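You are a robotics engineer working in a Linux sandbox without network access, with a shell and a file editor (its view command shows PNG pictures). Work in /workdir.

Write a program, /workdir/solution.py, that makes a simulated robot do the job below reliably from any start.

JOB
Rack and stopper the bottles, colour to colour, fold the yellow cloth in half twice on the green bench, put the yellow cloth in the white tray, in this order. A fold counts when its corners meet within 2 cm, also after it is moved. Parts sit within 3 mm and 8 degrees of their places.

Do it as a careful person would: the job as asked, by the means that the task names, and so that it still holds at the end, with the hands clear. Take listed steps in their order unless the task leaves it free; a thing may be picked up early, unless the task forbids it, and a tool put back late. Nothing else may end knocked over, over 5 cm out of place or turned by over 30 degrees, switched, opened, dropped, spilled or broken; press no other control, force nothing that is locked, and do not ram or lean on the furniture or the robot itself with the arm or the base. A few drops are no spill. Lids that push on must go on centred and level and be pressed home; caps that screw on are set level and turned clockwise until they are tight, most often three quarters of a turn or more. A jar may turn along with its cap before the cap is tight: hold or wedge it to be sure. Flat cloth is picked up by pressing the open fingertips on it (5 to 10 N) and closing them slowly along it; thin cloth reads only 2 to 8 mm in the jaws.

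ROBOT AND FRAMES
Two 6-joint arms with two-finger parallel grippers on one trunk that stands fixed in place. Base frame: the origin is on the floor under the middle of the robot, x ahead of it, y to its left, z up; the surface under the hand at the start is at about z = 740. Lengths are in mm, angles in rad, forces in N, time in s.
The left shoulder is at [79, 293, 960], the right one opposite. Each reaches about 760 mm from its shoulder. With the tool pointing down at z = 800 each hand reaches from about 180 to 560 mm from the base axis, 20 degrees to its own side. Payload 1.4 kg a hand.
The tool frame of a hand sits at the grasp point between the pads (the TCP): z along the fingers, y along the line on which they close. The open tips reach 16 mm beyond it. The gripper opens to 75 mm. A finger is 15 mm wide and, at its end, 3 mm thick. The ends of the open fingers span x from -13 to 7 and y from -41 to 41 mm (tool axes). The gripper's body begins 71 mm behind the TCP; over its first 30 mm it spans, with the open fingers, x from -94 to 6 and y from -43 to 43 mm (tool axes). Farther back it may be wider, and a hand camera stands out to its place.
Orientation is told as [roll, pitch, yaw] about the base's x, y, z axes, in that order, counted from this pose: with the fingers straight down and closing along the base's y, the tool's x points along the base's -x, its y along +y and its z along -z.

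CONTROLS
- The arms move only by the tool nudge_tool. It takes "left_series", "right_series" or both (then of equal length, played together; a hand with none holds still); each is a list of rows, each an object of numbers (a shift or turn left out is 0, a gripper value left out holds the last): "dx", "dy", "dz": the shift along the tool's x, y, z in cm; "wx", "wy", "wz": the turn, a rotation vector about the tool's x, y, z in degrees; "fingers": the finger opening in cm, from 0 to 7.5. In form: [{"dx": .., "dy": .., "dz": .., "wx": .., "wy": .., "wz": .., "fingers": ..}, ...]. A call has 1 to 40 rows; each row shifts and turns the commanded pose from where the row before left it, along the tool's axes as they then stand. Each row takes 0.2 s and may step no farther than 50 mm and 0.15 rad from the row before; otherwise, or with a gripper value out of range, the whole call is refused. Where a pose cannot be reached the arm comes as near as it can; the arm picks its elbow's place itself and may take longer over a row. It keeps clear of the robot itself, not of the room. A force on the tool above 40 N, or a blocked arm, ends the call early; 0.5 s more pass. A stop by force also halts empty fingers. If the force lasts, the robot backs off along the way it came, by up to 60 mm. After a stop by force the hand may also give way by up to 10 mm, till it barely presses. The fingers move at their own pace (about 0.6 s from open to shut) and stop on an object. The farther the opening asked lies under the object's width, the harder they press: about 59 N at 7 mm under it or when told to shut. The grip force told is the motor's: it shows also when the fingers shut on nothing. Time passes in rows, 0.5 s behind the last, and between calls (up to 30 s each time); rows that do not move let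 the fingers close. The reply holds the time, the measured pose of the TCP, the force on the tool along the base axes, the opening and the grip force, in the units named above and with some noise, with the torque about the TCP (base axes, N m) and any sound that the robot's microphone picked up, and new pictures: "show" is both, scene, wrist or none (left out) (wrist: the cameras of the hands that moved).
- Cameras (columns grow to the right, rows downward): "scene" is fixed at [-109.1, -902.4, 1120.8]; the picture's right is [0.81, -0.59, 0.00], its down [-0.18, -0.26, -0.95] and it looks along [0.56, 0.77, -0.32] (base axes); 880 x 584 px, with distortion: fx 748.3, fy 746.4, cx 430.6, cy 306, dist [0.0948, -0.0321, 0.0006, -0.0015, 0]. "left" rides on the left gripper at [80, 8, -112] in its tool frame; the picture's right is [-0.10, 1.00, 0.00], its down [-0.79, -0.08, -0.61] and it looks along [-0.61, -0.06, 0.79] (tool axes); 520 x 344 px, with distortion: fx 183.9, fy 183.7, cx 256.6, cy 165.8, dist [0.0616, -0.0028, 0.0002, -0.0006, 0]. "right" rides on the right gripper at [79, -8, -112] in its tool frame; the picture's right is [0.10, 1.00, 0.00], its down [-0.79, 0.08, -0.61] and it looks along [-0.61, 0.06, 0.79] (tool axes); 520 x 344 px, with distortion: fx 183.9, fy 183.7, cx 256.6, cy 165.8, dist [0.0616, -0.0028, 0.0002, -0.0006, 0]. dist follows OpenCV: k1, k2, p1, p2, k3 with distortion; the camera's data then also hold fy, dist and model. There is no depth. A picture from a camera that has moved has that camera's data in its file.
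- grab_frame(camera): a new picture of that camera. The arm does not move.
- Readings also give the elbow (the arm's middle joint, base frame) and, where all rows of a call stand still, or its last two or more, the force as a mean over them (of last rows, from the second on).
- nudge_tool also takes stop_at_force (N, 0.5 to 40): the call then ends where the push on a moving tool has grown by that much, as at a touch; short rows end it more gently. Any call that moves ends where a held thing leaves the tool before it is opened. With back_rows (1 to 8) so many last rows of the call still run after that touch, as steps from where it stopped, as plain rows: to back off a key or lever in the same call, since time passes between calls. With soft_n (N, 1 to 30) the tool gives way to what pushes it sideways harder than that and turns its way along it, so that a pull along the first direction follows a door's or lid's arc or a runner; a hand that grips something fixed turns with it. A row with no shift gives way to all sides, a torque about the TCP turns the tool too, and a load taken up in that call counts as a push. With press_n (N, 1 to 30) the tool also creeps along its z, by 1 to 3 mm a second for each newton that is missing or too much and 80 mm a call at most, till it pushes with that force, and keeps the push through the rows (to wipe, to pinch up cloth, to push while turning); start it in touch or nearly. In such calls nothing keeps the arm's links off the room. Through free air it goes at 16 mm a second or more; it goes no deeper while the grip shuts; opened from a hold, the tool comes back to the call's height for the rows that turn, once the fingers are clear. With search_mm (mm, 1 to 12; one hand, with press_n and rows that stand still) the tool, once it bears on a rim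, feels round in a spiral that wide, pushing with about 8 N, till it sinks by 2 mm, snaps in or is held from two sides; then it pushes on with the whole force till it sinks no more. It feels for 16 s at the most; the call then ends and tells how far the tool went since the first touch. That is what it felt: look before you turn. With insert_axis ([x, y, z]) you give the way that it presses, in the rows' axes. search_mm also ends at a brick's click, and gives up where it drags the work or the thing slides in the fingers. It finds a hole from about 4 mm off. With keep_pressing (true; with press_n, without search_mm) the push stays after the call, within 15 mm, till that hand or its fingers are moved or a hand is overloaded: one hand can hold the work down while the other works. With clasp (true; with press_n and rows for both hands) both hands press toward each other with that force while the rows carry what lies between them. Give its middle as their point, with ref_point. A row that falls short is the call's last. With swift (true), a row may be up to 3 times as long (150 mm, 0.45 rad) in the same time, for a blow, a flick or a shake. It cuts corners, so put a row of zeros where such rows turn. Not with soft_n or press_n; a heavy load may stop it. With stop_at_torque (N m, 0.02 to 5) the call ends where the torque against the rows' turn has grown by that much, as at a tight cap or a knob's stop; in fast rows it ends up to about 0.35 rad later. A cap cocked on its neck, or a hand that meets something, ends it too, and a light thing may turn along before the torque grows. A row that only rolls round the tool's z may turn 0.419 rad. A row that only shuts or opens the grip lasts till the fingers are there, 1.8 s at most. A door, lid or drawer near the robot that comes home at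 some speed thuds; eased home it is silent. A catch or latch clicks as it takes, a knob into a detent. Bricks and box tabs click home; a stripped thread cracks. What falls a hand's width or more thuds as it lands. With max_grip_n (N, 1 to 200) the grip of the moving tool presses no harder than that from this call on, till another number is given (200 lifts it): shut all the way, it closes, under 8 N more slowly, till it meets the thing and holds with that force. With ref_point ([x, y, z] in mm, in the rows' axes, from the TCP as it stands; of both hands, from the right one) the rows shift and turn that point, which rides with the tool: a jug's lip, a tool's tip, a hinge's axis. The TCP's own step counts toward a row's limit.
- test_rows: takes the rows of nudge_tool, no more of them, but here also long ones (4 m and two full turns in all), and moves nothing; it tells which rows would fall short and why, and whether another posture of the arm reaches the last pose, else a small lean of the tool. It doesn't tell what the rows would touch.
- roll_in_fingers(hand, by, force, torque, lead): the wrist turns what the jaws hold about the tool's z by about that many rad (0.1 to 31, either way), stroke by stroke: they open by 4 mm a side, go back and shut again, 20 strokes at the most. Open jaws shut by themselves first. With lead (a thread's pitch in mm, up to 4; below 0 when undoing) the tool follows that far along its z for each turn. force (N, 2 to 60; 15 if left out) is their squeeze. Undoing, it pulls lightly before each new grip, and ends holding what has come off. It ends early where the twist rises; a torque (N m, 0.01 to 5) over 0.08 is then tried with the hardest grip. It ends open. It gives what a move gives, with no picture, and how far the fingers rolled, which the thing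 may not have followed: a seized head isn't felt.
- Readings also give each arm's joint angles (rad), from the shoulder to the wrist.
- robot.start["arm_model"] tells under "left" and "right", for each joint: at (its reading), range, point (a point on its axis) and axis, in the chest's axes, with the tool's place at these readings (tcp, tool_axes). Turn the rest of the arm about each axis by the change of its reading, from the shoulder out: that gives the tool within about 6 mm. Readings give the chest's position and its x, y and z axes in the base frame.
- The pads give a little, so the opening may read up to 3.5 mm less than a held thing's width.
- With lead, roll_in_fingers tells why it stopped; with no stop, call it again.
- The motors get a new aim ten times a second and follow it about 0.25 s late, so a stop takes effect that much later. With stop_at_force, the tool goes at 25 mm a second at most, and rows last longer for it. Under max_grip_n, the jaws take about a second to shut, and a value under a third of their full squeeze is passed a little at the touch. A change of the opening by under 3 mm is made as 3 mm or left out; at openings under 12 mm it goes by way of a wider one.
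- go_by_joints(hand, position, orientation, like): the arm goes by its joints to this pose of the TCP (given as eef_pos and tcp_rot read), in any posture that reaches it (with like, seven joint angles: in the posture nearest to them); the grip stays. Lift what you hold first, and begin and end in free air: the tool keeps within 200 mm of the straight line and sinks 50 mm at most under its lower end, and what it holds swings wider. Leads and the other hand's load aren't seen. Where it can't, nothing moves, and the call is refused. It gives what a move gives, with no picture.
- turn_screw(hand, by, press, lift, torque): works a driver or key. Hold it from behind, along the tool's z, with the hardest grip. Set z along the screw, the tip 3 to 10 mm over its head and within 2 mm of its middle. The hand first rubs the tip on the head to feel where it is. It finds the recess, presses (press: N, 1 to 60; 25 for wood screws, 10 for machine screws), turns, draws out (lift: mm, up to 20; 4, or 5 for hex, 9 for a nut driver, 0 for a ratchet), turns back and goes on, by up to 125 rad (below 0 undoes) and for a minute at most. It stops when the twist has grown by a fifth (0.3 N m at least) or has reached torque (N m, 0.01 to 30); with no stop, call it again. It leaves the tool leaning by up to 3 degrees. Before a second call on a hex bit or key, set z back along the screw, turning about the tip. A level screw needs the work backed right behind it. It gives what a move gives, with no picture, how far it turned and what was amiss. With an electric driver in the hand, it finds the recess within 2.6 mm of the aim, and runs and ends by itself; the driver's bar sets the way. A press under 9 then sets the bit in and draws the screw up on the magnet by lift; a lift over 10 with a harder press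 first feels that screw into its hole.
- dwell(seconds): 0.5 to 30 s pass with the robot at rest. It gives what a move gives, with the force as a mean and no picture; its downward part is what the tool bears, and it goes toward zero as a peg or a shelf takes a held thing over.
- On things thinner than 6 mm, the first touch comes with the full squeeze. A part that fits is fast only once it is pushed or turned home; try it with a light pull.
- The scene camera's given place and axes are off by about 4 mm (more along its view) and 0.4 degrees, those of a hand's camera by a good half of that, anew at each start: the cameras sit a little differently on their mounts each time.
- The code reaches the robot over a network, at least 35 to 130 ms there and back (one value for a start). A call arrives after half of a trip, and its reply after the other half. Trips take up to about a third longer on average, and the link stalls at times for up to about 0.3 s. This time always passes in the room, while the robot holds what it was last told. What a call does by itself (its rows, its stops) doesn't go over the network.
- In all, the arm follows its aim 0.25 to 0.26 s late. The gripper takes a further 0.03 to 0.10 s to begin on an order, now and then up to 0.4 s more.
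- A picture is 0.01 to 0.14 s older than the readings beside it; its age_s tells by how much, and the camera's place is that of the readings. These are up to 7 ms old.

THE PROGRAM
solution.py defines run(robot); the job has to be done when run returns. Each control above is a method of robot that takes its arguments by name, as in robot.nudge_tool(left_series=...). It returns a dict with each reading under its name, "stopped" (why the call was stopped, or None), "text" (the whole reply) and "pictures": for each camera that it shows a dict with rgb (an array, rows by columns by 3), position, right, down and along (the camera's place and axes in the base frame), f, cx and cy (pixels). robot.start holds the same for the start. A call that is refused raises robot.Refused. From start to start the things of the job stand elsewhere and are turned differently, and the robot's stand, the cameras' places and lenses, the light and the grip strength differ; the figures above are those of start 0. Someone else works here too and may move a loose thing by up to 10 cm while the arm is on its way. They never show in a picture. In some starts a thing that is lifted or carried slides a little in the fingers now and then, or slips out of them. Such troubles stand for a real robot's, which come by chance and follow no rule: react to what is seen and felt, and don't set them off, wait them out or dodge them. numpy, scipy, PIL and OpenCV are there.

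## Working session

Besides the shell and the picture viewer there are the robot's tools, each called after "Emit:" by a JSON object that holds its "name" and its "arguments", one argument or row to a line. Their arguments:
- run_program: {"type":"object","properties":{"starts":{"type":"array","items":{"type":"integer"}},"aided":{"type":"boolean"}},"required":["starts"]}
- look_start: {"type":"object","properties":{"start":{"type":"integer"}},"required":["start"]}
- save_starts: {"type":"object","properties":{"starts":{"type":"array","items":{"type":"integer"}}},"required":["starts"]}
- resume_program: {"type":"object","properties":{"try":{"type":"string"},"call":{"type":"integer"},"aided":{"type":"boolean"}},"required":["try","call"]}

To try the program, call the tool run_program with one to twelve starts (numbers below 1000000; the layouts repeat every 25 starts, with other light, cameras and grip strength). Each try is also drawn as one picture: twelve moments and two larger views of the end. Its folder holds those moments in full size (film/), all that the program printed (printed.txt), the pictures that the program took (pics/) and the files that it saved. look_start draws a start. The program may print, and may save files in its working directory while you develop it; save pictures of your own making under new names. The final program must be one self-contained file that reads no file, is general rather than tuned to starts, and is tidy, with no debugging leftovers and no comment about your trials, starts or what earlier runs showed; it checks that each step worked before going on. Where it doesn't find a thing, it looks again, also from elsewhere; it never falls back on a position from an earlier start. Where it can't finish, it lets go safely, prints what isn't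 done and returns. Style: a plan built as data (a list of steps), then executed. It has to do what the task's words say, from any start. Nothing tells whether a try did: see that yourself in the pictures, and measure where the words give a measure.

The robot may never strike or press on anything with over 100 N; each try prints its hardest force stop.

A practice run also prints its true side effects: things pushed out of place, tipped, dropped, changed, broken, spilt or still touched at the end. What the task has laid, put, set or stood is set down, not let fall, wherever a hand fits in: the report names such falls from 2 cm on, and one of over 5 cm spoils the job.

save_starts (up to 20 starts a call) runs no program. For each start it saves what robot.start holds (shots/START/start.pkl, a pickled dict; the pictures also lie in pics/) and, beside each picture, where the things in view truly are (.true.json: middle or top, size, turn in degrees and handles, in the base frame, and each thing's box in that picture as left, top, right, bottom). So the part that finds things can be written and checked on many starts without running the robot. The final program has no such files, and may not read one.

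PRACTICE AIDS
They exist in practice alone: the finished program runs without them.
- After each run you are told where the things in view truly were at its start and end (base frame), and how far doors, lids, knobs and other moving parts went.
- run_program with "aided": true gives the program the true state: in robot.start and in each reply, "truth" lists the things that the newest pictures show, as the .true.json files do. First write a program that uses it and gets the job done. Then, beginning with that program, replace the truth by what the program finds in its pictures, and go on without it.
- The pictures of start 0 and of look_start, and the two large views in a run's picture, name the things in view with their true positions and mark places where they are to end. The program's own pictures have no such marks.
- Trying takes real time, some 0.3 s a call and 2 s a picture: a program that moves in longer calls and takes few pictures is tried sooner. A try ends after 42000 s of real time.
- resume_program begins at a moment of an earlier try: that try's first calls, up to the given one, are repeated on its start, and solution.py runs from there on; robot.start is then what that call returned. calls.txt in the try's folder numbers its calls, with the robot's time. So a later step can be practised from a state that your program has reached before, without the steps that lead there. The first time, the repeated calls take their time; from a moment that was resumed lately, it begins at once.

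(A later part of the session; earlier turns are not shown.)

View /workdir/pics/hands0.png

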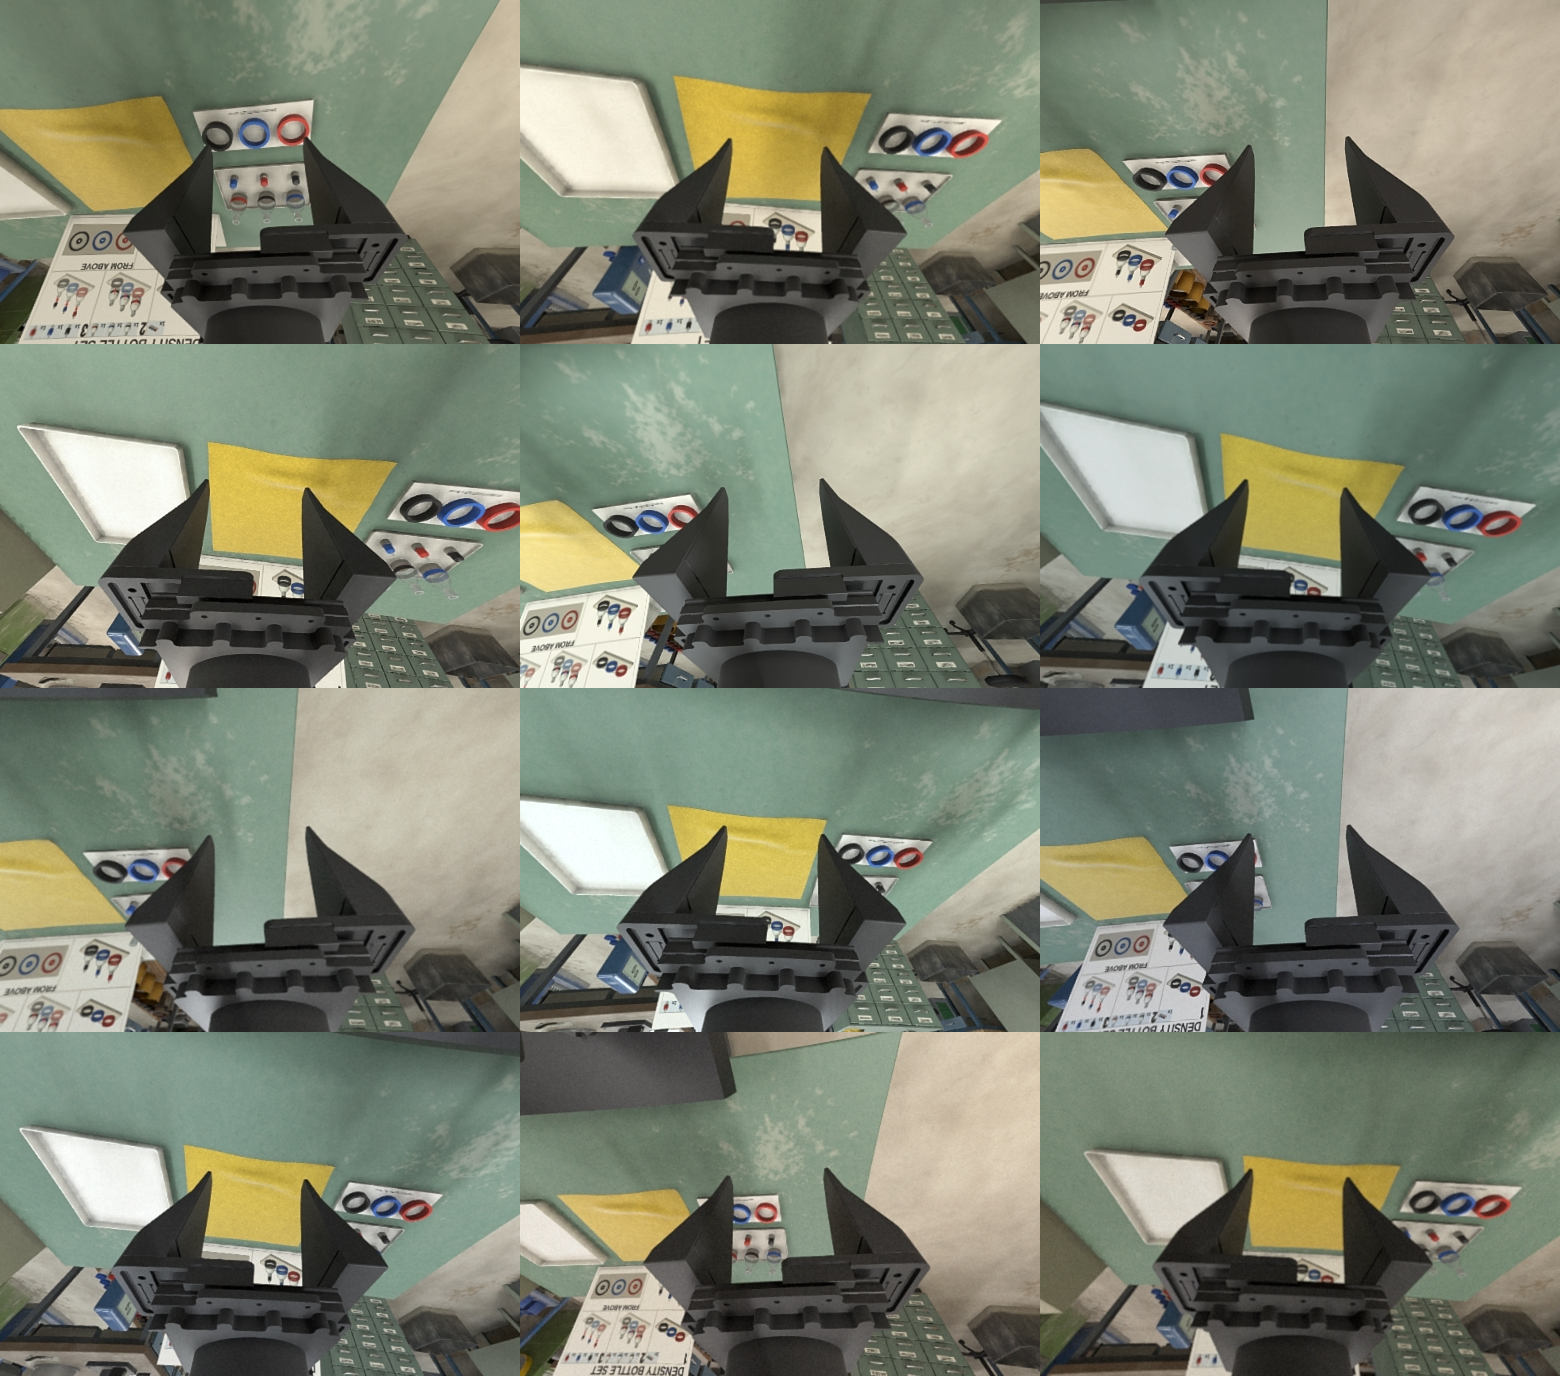

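View /workdir/pics/z5.png

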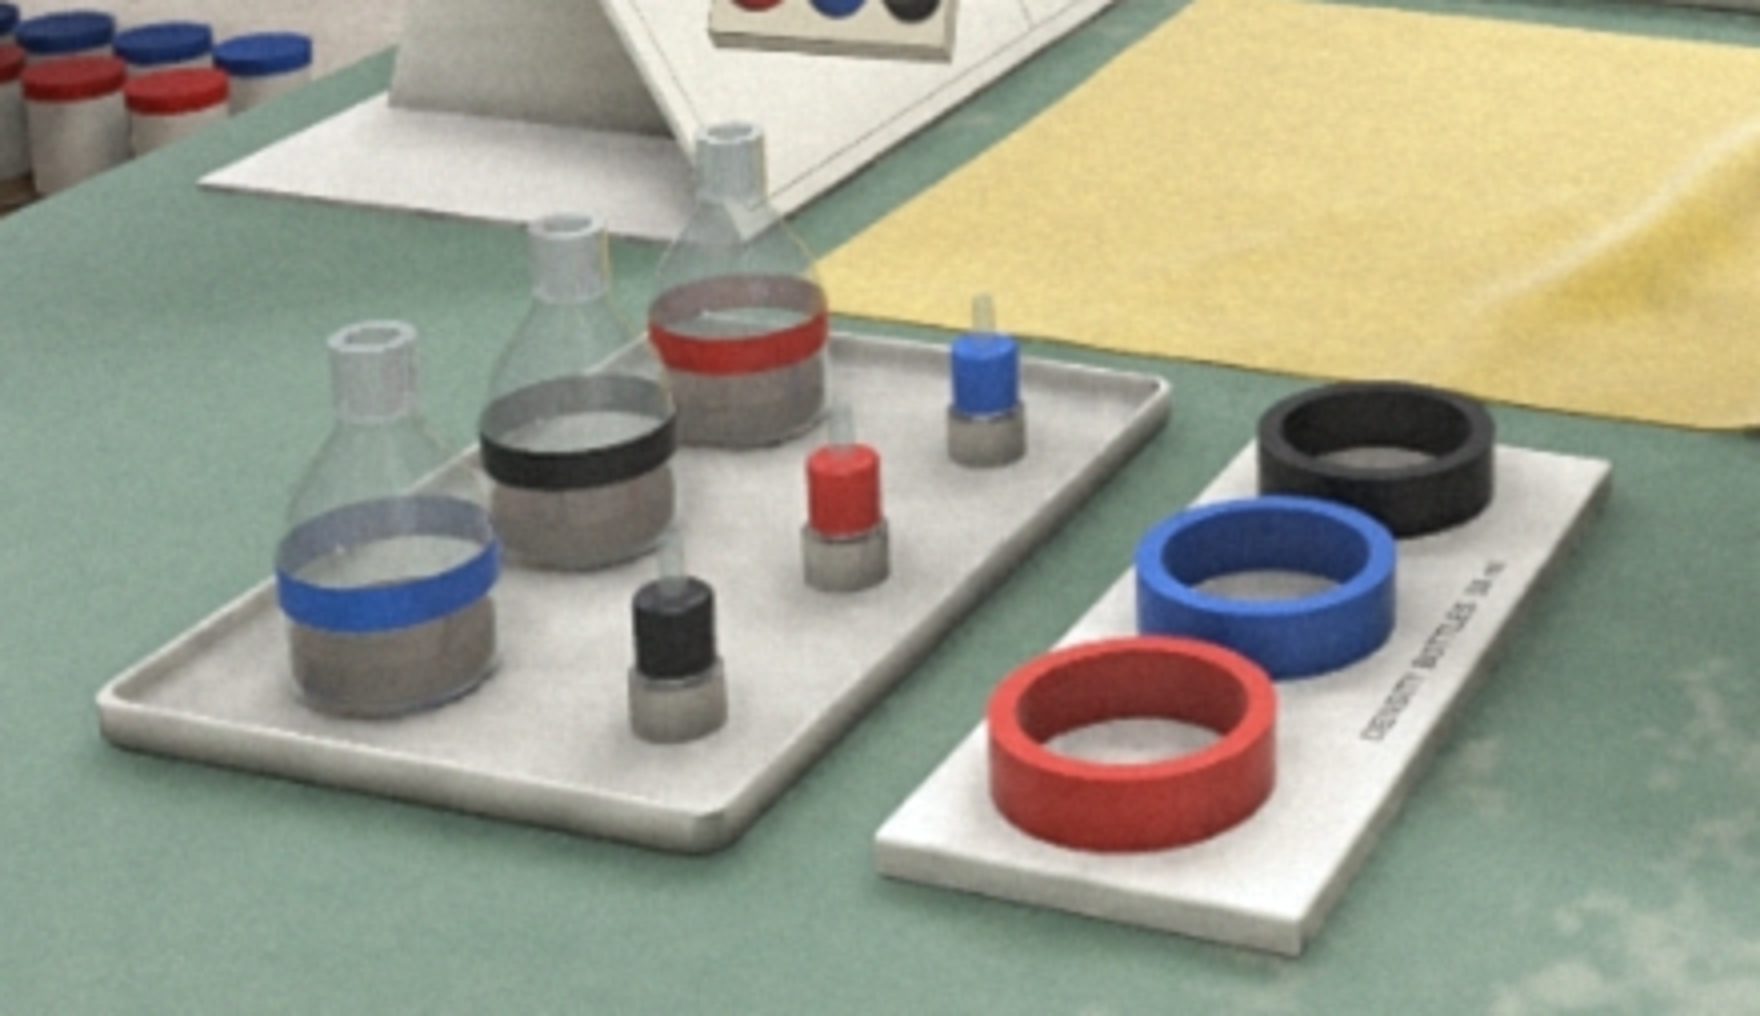

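```bash
mkdir -p /workdir/dev && cd /workdir && cat > dev/kin0.py <<'EOF'
import numpy as np, pickle, time
from scipy.spatial.transform import Rotation as Rot
DOWN = np.diag([-1.0, 1.0, -1.0])
def rotv(v): return Rot.from_rotvec(np.asarray(v, float)).as_matrix()
def logr(R): return Rot.from_matrix(R).as_rotvec()
def pose(p, R):
    T = np.eye(4); T[:3, :3] = R; T[:3, 3] = p; return T
def inv(T): return pose(-T[:3, :3].T @ T[:3, 3], T[:3, :3].T)
def aim(tilt=0.0, yaw=0.0):
    return rotv([0, 0, np.radians(yaw)]) @ rotv([0, -np.radians(tilt), 0]) @ DOWN
def read_pose(r, s):
    return pose(r[s + '_eef_pos'], Rot.from_euler('xyz', r[s + '_tcp_rot']).as_matrix() @ DOWN)
J = [0, 1, 3, 4, 5, 6]
class Chain:
    def __init__(self, start, side):
        m = start['arm_model'][side]
        o = np.array([0, 0, 960.0])
        self.at = np.array(m['at'])[J]; self.range = np.array(m['range'])[J]
        self.point = np.array(m['point'])[J] + o
        a = np.array(m['axis'])[J]; self.axis = a / np.linalg.norm(a, axis=1)[:, None]
        R = np.array(m['tool_axes']); u, _, v = np.linalg.svd(R)
        self.tool = pose(np.array(m['tcp']) + o, (u @ v).T)
    def fk(self, q, full=False):
        T = np.eye(4); P = []; A = []
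        for p, a, d in zip(self.point, self.axis, q - self.at):
            P.append(T[:3, :3] @ p + T[:3, 3]); A.append(T[:3, :3] @ a)
            R = rotv(a * d); T = T @ pose(p - R @ p, R)
        T = T @ self.tool
        return (T, np.array(P), np.array(A)) if full else T
    def ik(self, G, q=None):
        q = self.at.copy() if q is None else q.copy()
        for _ in range(80):
            T, P, A = self.fk(q, True)
            e = np.r_[G[:3, 3] - T[:3, 3], 200 * logr(G[:3, :3] @ T[:3, :3].T)]
            if np.linalg.norm(e) < 0.02: break
            Jm = np.vstack([np.cross(A, T[:3, 3] - P).T, 200 * A.T])
            d = Jm.T @ np.linalg.solve(Jm @ Jm.T + 25 * np.eye(6), e)
            q = np.clip(q + d * min(1, 0.3 / np.abs(d).max()), self.range[:, 0], self.range[:, 1])
        return q, np.linalg.norm(e)
def rows_between(A, B, step=30.0, turn=0.1, n=None):
    w = logr(A[:3, :3].T @ B[:3, :3]); d = B[:3, 3] - A[:3, 3]
    n = n or max(1, int(np.ceil(max(np.linalg.norm(d) / step, np.linalg.norm(w) / turn))))
    rows = []
    for i in range(n):
        s = (A[:3, :3] @ rotv(w * i / n)).T @ d / n / 10; ww = np.degrees(w / n)
        rows.append(dict(dx=s[0], dy=s[1], dz=s[2], wx=ww[0], wy=ww[1], wz=ww[2]))
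    return [{k: float(v) for k, v in r.items()} for r in rows]
EOF
cat > dev/t_ik.py <<'EOF'
from kin0 import *
d=pickle.load(open('../shots/0/start.pkl','rb'))
for n in range(1,6):
  e=pickle.load(open(f'../shots/{n}/start.pkl','rb'))
  for s in ['left','right']:
    c=Chain(d,s); T=c.fk(np.array(e[s+'_joint angles'])[J]); M=read_pose(e,s)
    print(s,(T[:3,3]-M[:3,3]).round(1),np.degrees(logr(T[:3,:3]@M[:3,:3].T)).round(2))
c=Chain(d,'left')
for z in [750,780,815,860,920]:
  for tilt in [0,10,20,30,40,50]:
    ok=[r for r in range(150,800,10) if c.ik(pose([60+r,300,z],aim(tilt)))[1]<0.5]
    print(z,tilt,ok[0],ok[-1], c.ik(pose([60+ok[-1]-20,300,z],aim(tilt)))[0].round(2))
EOF
cd dev && time python3 t_ik.py
```

```text
left [ 0.3 -0.   0.4] [ 0.05 -0.06  0.01]
right [-0.3  0.2  0.1] [0.02 0.01 0.  ]
left [0.2 0.2 0.3] [ 0.04 -0.1   0.01]
right [0.1 0.3 0.6] [ 0.14 -0.09  0.  ]
left [ 0.2 -0.1  0.3] [ 0.02  0.03 -0.  ]
right [ 0.  -0.2 -0.3] [-0.05  0.07 -0.01]
left [0.2 0.2 0.2] [-0.04 -0.06 -0.06]
right [ 0.2  0.4 -0.2] [ 0.05 -0.05  0.05]
left [ 0.2 -0.1 -0.2] [ 0.    0.03 -0.01]
right [ 0.1  0.1 -0.3] [-0.08  0.   -0.01]
750 0 150 490 [-0.    1.23  0.82  1.1   1.57 -0.  ]
750 10 150 530 [-0.    1.21  0.84  0.92  1.57  0.  ]
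750 20 150 570 [-0.    1.2   0.88  0.72  1.57  0.  ]
750 30 190 610 [-0.    1.21  0.9   0.51  1.57  0.  ]
750 40 230 650 [-0.    1.25  0.89  0.31  1.57  0.  ]
750 50 260 690 [-0.    1.33  0.82  0.12  1.57  0.  ]
780 0 150 480 [-0.    1.12  0.91  1.11  1.57 -0.  ]
780 10 150 530 [-0.    1.17  0.8   1.    1.57  0.  ]
780 20 150 570 [-0.    1.15  0.84  0.8   1.57  0.  ]
780 30 180 610 [-0.    1.16  0.87  0.59  1.57  0.  ]
780 40 220 650 [-0.    1.19  0.88  0.37  1.57  0.  ]
780 50 270 690 [-0.    1.27  0.82  0.18  1.57  0.  ]
815 0 150 480 [-0.    1.08  0.84  1.22  1.57 -0.  ]
815 10 150 520 [-0.    1.07  0.86  1.04  1.57 -0.  ]
815 20 150 560 [-0.    1.05  0.9   0.84  1.57  0.  ]
815 30 150 610 [-0.    1.12  0.81  0.69  1.57  0.  ]
815 40 200 650 [-0.    1.15  0.83  0.47  1.57  0.  ]
815 50 250 690 [-0.    1.21  0.8   0.26  1.57  0.  ]
860 0 150 470 [-0.    1.    0.83  1.32  1.57 -0.  ]
860 10 150 510 [-0.    0.98  0.84  1.15  1.57 -0.  ]
860 20 150 550 [-0.    0.97  0.88  0.94  1.57  0.  ]
860 30 150 600 [-0.    1.03  0.81  0.78  1.57  0.  ]
860 40 150 640 [-0.    1.04  0.85  0.55  1.57  0.  ]
860 50 160 680 [-0.    1.09  0.85  0.32  1.57  0.  ]
920 0 150 440 [-0.    0.82  0.92  1.41  1.57 -0.  ]
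920 10 150 490 [-0.    0.87  0.81  1.29  1.57 -0.  ]
920 20 150 530 [-0.    0.85  0.86  1.09  1.57  0.  ]
920 30 150 580 [-0.    0.9   0.8   0.91  1.57  0.  ]
920 40 150 620 [-0.    0.9   0.87  0.67  1.57  0.  ]
920 50 150 670 [-0.    1.    0.79  0.48  1.57  0.  ]
real	0m9.934s
user	0m9.990s
sys	0m0.062s
```

```bash
cd /workdir && cat > dev/log0.py <<'EOF'
class Log:
    def __init__(self, robot):
        self.r = robot; self.start = robot.start; self.Refused = robot.Refused
        self.calls = [('start', {}, robot.start, 0, None)]; self.note = None; self.t0 = time.time()
    def __getattr__(self, name):
        f = getattr(self.r, name)
        def g(**k):
            t = time.time(); out = f(**k)
            self.calls.append((name, k, out, time.time() - t, self.note)); return out
        return g
    def save(self):
        pickle.dump(self.calls, open('log.pkl', 'wb'))
EOF
cat > dev/e1.py <<'EOF'
def run(robot):
    robot = Log(robot)
    try: go(robot)
    finally: robot.save()
def go(robot):
    cmd = {s: read_pose(robot.start, s) for s in ('left', 'right')}
    rack = [t for t in robot.start['truth'] if t['name'] == 'bottle rack'][0]['centre']
    y0 = rack[1]
    def show(r, s):
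        M = read_pose(r, s)
        print(s, r['time'], 'cmd', cmd[s][:3, 3].round(1), 'err', (M[:3, 3] - cmd[s][:3, 3]).round(1), np.degrees(logr(M[:3, :3] @ cmd[s][:3, :3].T)).round(2), r[s + '_contact_force'], r['stopped'], 'real %.1f' % robot.calls[-1][3])
    def move(s, G, show_='wrist', **k):
        rows = rows_between(cmd[s], G) + [{}]
        rows[-1].update(k)
        robot.note = G
        r = robot.nudge_tool(**{s + '_series': rows}, show=show_); cmd[s] = G; show(r, s); return r
    def yaw(x, y, s='left'): return np.degrees(np.arctan2(y - (300 if s == 'left' else -300), x - 60))
    r = robot.nudge_tool(left_series=[{}, {}], show='none'); show(r, 'left'); print(r['text'])
    for x, y, z, t, dy in [(400, y0, 920, 10, 0), (440, y0, 880, 25, 0), (440, y0, 830, 25, 0), (440, y0 + 68, 820, 25, 0), (440, y0 - 68, 820, 0, 0), (440, y0, 850, 0, 40), (440, y0, 850, 0, -40),
                         (500, y0, 850, 30, 0), (560, y0, 860, 30, 0), (620, y0, 880, 35, 0)]:
        r = move('left', pose([x, y, z], aim(t, yaw(x, y) + dy)))
    for i in range(2):
        r = robot.nudge_tool(left_series=[{}, {}], show='none'); show(r, 'left')
    for i in range(4):
        G = cmd['left'].copy(); G[1, 3] += 1.5; move('left', G, 'none')
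    for i in range(4):
        G = cmd['left'].copy(); G[2, 3] += 1.5; move('left', G, 'none')
    for i in range(4):
        G = cmd['left'].copy(); G[2, 3] -= 1.5; move('left', G, 'none')
    move('left', pose([400, y0, 900], aim(10, yaw(400, y0))), 'both', fingers=0)
    move('left', pose([350, 350, 950], aim(0, 0)), 'both', fingers=3)
    r = robot.grab_frame(camera='scene'); print(r.keys(), r['text'])
EOF
cat dev/kin0.py dev/log0.py dev/e1.py > solution.py
```

```text
(no output)
```

Emit:
{"name": "run_program", "arguments": {
  "starts": [5],
  "aided": true
}}

```text
start 5: the program ran to its end; ended at 39 s after 28 calls; force stops 0; side effects: none; picture: runs/002_start5/film.png
truly, at the start (base frame, mm): bottle rack middle [440.0, 360.0, 753.0], turned -90.0 degrees; red density bottle middle [620.0, 288.0, 783.0], turned -90.0 degrees; red stopper middle [550.0, 360.0, 765.0], turned -90.0 degrees; blue density bottle middle [620.0, 432.0, 783.0], turned -90.0 degrees; blue stopper middle [550.0, 288.0, 765.0], turned -90.0 degrees; black density bottle middle [620.0, 360.0, 783.0], turned -90.0 degrees; black stopper middle [550.0, 432.0, 765.0], turned -90.0 degrees; yellow cloth middle [514.0, 40.0, 741.0], its own corners [[367.0, -126.0, 741.0], [664.0, -129.0, 742.0], [662.0, 210.0, 741.0], [364.0, 206.0, 746.0]], 100% lying open; green bench top [520.0, 40.0, 740.0], turned -90.0 degrees; cloth tray top [510.0, -290.0, 744.0], turned -90.0 degrees; white tray middle [510.0, -290.0, 752.0], turned -90.0 degrees
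truly, at the end (base frame, mm): bottle rack middle [440.0, 360.0, 753.0], turned -90.0 degrees; red density bottle middle [620.0, 288.0, 783.0], turned -90.0 degrees; red stopper middle [550.0, 360.0, 765.0], turned -90.0 degrees; blue density bottle middle [620.0, 432.0, 783.0], turned -90.0 degrees; blue stopper middle [550.0, 288.0, 765.0], turned -90.0 degrees; black density bottle middle [620.0, 360.0, 783.0], turned -90.0 degrees; black stopper middle [550.0, 432.0, 765.0], turned -90.0 degrees; yellow cloth middle [514.0, 40.0, 741.0], its own corners [[367.0, -126.0, 741.0], [664.0, -129.0, 742.0], [662.0, 210.0, 741.0], [364.0, 206.0, 746.0]], 100% lying open; green bench top [520.0, 40.0, 740.0], turned -90.0 degrees; cloth tray top [510.0, -290.0, 744.0], turned -90.0 degrees; bottle tray middle [590.0, 360.0, 748.0], turned -90.0 degrees; white tray middle [510.0, -290.0, 752.0], turned -90.0 degrees
2.3] None real 1.3
left 7.7 cmd [440. 428. 820.] err [-2.7 -3.5  1.9] [-0.02  0.07 -0.68] [-3.4, -1.5, 0.5] None real 1.3
left 9.6 cmd [440. 292. 820.] err [-0.1  2.6  2.8] [ 0.39 -0.81  0.81] [-4.8, 0.4, 0.9] None real 1.5
left 12.2 cmd [440. 360. 850.] err [-2.5 -1.8 -7.7] [ 0.02  0.89 -0.56] [2.3, -0.4, -1.4] None real 1.8
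left 15.8 cmd [440. 360. 850.] err [-1.2  1.8 -4.7] [-0.03  1.08  0.84] [4.1, 1.1, -0.1] None real 2.6
left 18.3 cmd [500. 360. 850.] err [-1.4 -2.8 -6.5] [-0.3   1.15 -0.86] [3.3, 0.2, -0.4] None real 1.8
left 19.7 cmd [560. 360. 860.] err [-0.1  1.   3.5] [ 0.04 -0.71  0.35] [-6.1, -0.6, -0.8] None real 1.3
left 21.1 cmd [620. 360. 880.] err [-1.2  1.8  4.5] [-0.07 -0.59  0.49] [-6.4, -0.9, -0.6] None real 1.2
left 22.1 cmd [620. 360. 880.] err [-1.2  1.8  4.6] [-0.12 -0.6   0.34] [-5.8, 0.0, -1.2] None real 0.6
left 23.0 cmd [620. 360. 880.] err [-1.1  1.8  4.6] [-0.12 -0.6   0.34] [-6.4, -1.1, -0.4] None real 0.6
left 24.0 cmd [620.  361.5 880. ] err [-0.7  1.2  4.6] [-0.12 -0.6   0.34] [0.5, 1.7, 0.1] None real 0.7
left 24.9 cmd [620. 363. 880.] err [-0.8  0.2  4.4] [-0.08 -0.54  0.37] [-5.1, -1.1, -1.0] None real 1.0
left 25.9 cmd [620.  364.5 880. ] err [-0.7 -0.1  4.6] [-0.04 -0.53  0.35] [-5.7, -1.4, -0.6] None real 0.6
left 26.9 cmd [620. 366. 880.] err [-0.7 -1.1  4.7] [-0.04 -0.53  0.35] [-5.0, 0.1, -1.4] None real 0.6
left 27.9 cmd [620.  366.  881.5] err [ 0.6 -0.8  4.4] [-0.04 -0.53  0.35] [-5.6, -0.9, -0.7] None real 0.6
left 28.8 cmd [620. 366. 883.] err [ 0.4 -0.5  3. ] [ 0.05 -0.46  0.36] [-4.0, -0.2, -0.2] None real 0.6
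left 29.8 cmd [620.  366.  884.5] err [-0.4 -1.2  1.2] [ 0.03 -0.29  0.42] [-4.4, -0.7, -0.5] None real 0.6
left 30.7 cmd [620. 366. 886.] err [-1.1 -0.7  0.7] [ 0.01 -0.12  0.42] [-4.9, -1.5, -1.1] None real 0.9
left 31.7 cmd [620.  366.  884.5] err [-1.  -0.6  2.1] [ 0.01 -0.12  0.42] [-4.6, -1.3, -0.5] None real 0.6
left 32.7 cmd [620. 366. 883.] err [-1.  -0.5  3.5] [ 0.01 -0.12  0.42] [-4.8, -1.2, -0.9] None real 0.6
left 33.6 cmd [620.  366.  881.5] err [-0.9 -0.5  4.8] [ 0.01 -0.12  0.42] [-3.3, -0.6, 0.0] None real 0.6
left 34.6 cmd [620. 366. 880.] err [-0.8 -0.7  6.1] [ 0.01 -0.12  0.42] [-2.3, -0.4, -0.5] None real 0.6
left 37.8 cmd [400. 360. 900.] err [ 2.2  0.1 -5.2] [ 0.1   0.11 -0.08] [1.7, -0.9, -1.5] None real 2.7
left 39.4 cmd [350. 350. 950.] err [-1.9 -0.5 -7.8] [-0.01  1.09  0.92] [0.1, 0.1, -1.6] None real 1.8
dict_keys(['stopped', 'text', 'taken', 'truth', 'pictures']) taken
```

```bash
cd /workdir; ls runs/002_start5 runs/002_start5/*/; head -32 runs/002_start5/printed.txt; head -8 runs/002_start5/calls.txt; python3 -c "
from PIL import Image
import glob
fs=sorted(glob.glob('runs/002_start5/pics/*left.png'))[1:]
im=Image.new('RGB',(520*3,344*4))
for k,f in enumerate(fs[:12]): im.paste(Image.open(f),((k%3)*520,(k//3)*344))
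im.save('pics/a.png')"
```

```text
runs/002_start5:
calls.txt
film
film.png
log.pkl
pics
printed.txt
solution.py

runs/002_start5/film/:
00_0s.png
01_5s.png
02_12s.png
03_12s.png
04_18s.png
05_24s.png
06_30s.png
07_38s.png
08_39s.png
09_39s.png
10_39s.png
11_39s.png

runs/002_start5/pics/:
000_left.json
000_left.png
000_right.json
000_right.png
000_scene.json
000_scene.png
002_left.json
002_left.png
003_left.json
003_left.png
005_left.json
005_left.png
006_left.json
006_left.png
007_left.json
007_left.png
008_left.json
008_left.png
010_left.json
010_left.png
011_left.json
011_left.png
013_left.json
013_left.png
014_left.json
014_left.png
031_left.json
031_left.png
031_scene.json
031_scene.png
032_left.json
032_left.png
032_scene.json
032_scene.png
033_scene.json
033_scene.png
left 1.0 cmd [ 197.5  522.7 1011.2] err [0.2 0.  0. ] [0. 0. 0.] [0.5, 0.4, 0.0] None real 0.6
time: 1.0
left_eef_pos: [197.7, 522.7, 1011.2]
left_tcp_rot: [0.015, -0.01, -0.002]
left_contact_force: [0.5, 0.4, 0.0]
left_mean force: [-0.09, -0.15, -0.21]
left_moment: [0.02, -0.02, -0.02]
left_grip_width: 75.0
left_finger_force: 0.1
left_joint angles: [-0.885, 0.047, 0.0, 1.653, 1.424, 1.573, -0.887]
left_elbow: [80.1, 324.9, 1224.0]
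right_eef_pos: [272.4, -9.5, 988.4]
right_tcp_rot: [0.016, -0.004, 0.005]
right_contact_force: [0.2, -0.4, -0.3]
right_mean force: [-0.22, 0.12, 0.1]
right_moment: [0.02, 0.02, -0.02]
right_grip_width: 75.0
right_finger_force: 0.1
right_joint angles: [0.845, 0.447, 0.0, 1.243, 1.438, 1.564, 0.84]
right_elbow: [149.2, -200.1, 1198.0]
left joints allow a turn about the tool's z of: [1.047, -3.142]
chest position: [-0.1, -0.1, 959.9]
chest axes: [[1.0, 0.0, 0.0], [0.0, 1.0, 0.0], [0.0, 0.0, 1.0]]
left 3.7 cmd [400. 360. 920.] err [-5.2 -1.2  1. ] [-0.56  0.22 -0.01] [-3.9, -0.4, -0.6] None real 2.1
left 5.1 cmd [440. 360. 880.] err [-0.7  1.2 -3.4] [-0.23  0.79  0.09] [2.1, 0.8, 1.3] None real 1.3
left 6.3 cmd [440. 360. 830.] err [3.6 2.  6.9] [ 0.   -0.68  0.09] [0.4, -0.3, 2.3] None real 1.3
left 7.7 cmd [440. 428. 820.] err [-2.7 -3.5  1.9] [-0.02  0.07 -0.68] [-3.4, -1.5, 0.5] None real 1.3
left 9.6 cmd [440. 292. 820.] err [-0.1  2.6  2.8] [ 0.39 -0.81  0.81] [-4.8, 0.4, 0.9] None real 1.5
left 12.2 cmd [440. 360. 850.] err [-2.5 -1.8 -7.7] [ 0.02  0.89 -0.56] [2.3, -0.4, -1.4] None real 1.8
left 15.8 cmd [440. 360. 850.] err [-1.2  1.8 -4.7] [-0.03  1.08  0.84] [4.1, 1.1, -0.1] None real 2.6
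left 18.3 cmd [500. 360. 850.] err [-1.4 -2.8 -6.5] [-0.3   1.15 -0.86] [3.3, 0.2, -0.4] None real 1.8
left 19.7 cmd [560. 360. 860.] err [-0.1  1.   3.5] [ 0.04 -0.71  0.35] [-6.1, -0.6, -0.8] None real 1.3
1 1.0 s nudge_tool
2 3.7 s nudge_tool
3 5.1 s nudge_tool
4 6.3 s nudge_tool
5 7.7 s nudge_tool
6 9.6 s nudge_tool
7 12.2 s nudge_tool
8 15.8 s nudge_tool
```

View /workdir/pics/a.png

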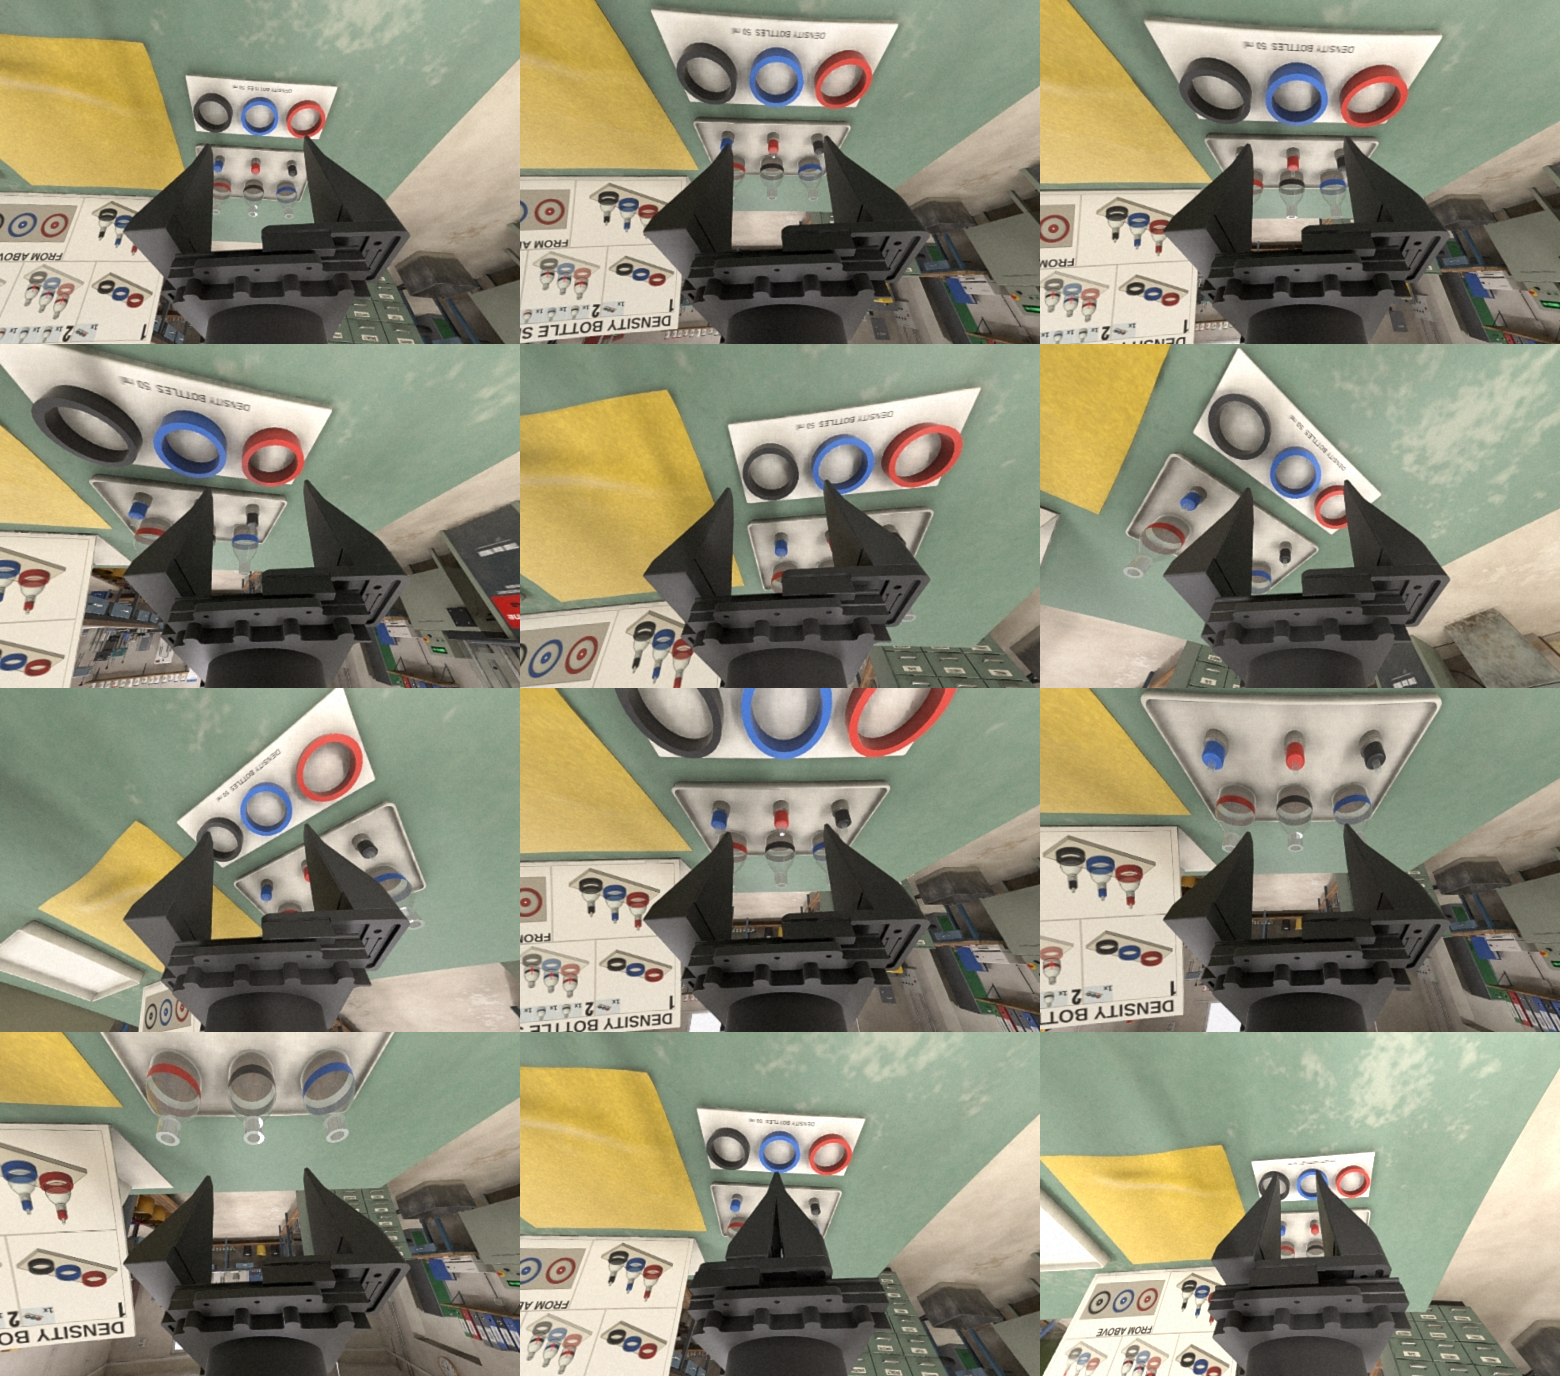

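```bash
cd /workdir; python3 -c "
from PIL import Image
p='runs/002_start5/pics/'
im=Image.new('RGB',(1500,1000))
im.paste(Image.open(p+'013_left.png').crop((140,20,390,180)).resize((1000,640),Image.BICUBIC),(0,0))
im.paste(Image.open(p+'005_left.png').crop((200,50,325,210)).resize((500,640),Image.BICUBIC),(1000,0))
im.paste(Image.open(p+'014_left.png').crop((130,10,380,120)).resize((820,360),Image.BICUBIC),(0,640))
im.paste(Image.open(p+'031_scene.png').crop((80,370,360,540)).resize((593,360),Image.BICUBIC),(820,640))
im.save('pics/a.png')"
cat > dev/t_j.py <<'EOF'
from kin0 import *
import sys
L=pickle.load(open(sys.argv[1],'rb'))
c=Chain(L[0][2],'left')
np.set_printoptions(suppress=True,linewidth=200)
qp=c.at
for name,k,r,dt,G in L[1:]:
    if G is None or 'left_joint angles' not in r: continue
    q=np.array(r['left_joint angles'])[J]
    qc,_=c.ik(G,q)
    print(np.degrees(qc-qp).round(1),np.degrees(q-qc).round(2)); qp=qc
EOF
cd dev; python3 t_j.py ../runs/002_start5/log.pkl
```

```text
[ 40.7  14.8   2.5 -26.3  -0.1  50.8] [-0.19 -0.81  0.89  0.33 -0.5  -0.11]
[  1.   -1.9  13.9 -27.   -0.    0. ] [-0.25  0.78 -0.43  0.45 -0.1  -0.11]
[  0.    5.2   5.7 -11.    0.   -0. ] [-0.31 -0.51 -0.85  0.72 -0.21 -0.11]
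[-9.6  4.2 -3.6 -0.7  0.   0. ] [ 0.4  -0.84  0.7   0.3  -0.1  -0.28]
[ 19.8  15.8 -27.   36.2   0.    0. ] [-0.29 -1.04  1.03 -0.76  0.42  0.52]
[-14.   -3.5  -1.4   4.9  -0.   36.1] [ 0.35  0.92  0.54 -0.4   0.3  -0.21]
[  7.7   0.   -0.    0.    0.  -72.3] [-0.28  1.19 -0.63  0.56  0.13  0.56]
[ -2.7 -10.8  19.7 -39.   -0.   36.1] [ 0.26  1.07 -0.49  0.58 -0.38 -0.51]
[  0.9  11.2 -20.5   9.3   0.    0. ] [-0.15 -0.78  0.7  -0.71  0.02  0.18]
[  0.7   8.9 -18.2   4.3  -0.    0. ] [-0.3  -0.98  0.99 -0.56 -0.1   0.18]
[-0.  0. -0.  0. -0. -0.] [-0.19 -0.98  0.99 -0.56 -0.1   0.18]
[0. 0. 0. 0. 0. 0.] [-0.19 -0.98  0.99 -0.56 -0.1   0.18]
[-0.2  0.  -0.1  0.  -0.1 -0.1] [-0.13 -0.85  0.72 -0.48  0.    0.32]
[-0.2  0.  -0.1  0.  -0.1 -0.1] [-0.02 -0.79  0.63 -0.34  0.1   0.4 ]
[-0.2  0.  -0.1  0.  -0.1 -0.1] [ 0.03 -0.83  0.72 -0.26  0.2   0.31]
[-0.2  0.  -0.1  0.  -0.1 -0.1] [ 0.09 -0.88  0.69 -0.3   0.29  0.45]
[-0.  -0.1 -0.2  0.3 -0.   0. ] [ 0.09 -0.65  0.23 -0.2   0.29  0.45]
[ 0.  -0.1 -0.2  0.3  0.   0. ] [ 0.09 -0.59  0.47 -0.38  0.29  0.39]
[-0.  -0.1 -0.2  0.3 -0.   0. ] [ 0.09 -0.52  0.7  -0.5   0.29  0.39]
[ 0.  -0.1 -0.2  0.3  0.  -0. ] [ 0.09 -0.47  0.66 -0.4   0.29  0.39]
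[-0.   0.1  0.2 -0.3 -0.  -0. ] [ 0.09 -0.52  0.42 -0.1   0.29  0.39]
[-0.   0.1  0.2 -0.3 -0.  -0. ] [ 0.09 -0.58  0.17  0.2   0.29  0.39]
[ 0.   0.1  0.2 -0.3  0.  -0. ] [ 0.09 -0.53 -0.05  0.49  0.29  0.39]
[ 0.   0.1  0.2 -0.3  0.   0. ] [ 0.09 -0.59 -0.29  0.79  0.29  0.39]
[ -3.2 -28.5  34.9  18.5   0.4   0.6] [ 0.1   0.9   0.06 -0.72  0.02 -0.11]
[ 1.5 -3.8 -5.7 19.5  0.  -8.5] [-0.08  0.9   0.84 -0.62  0.13  0.84]
```

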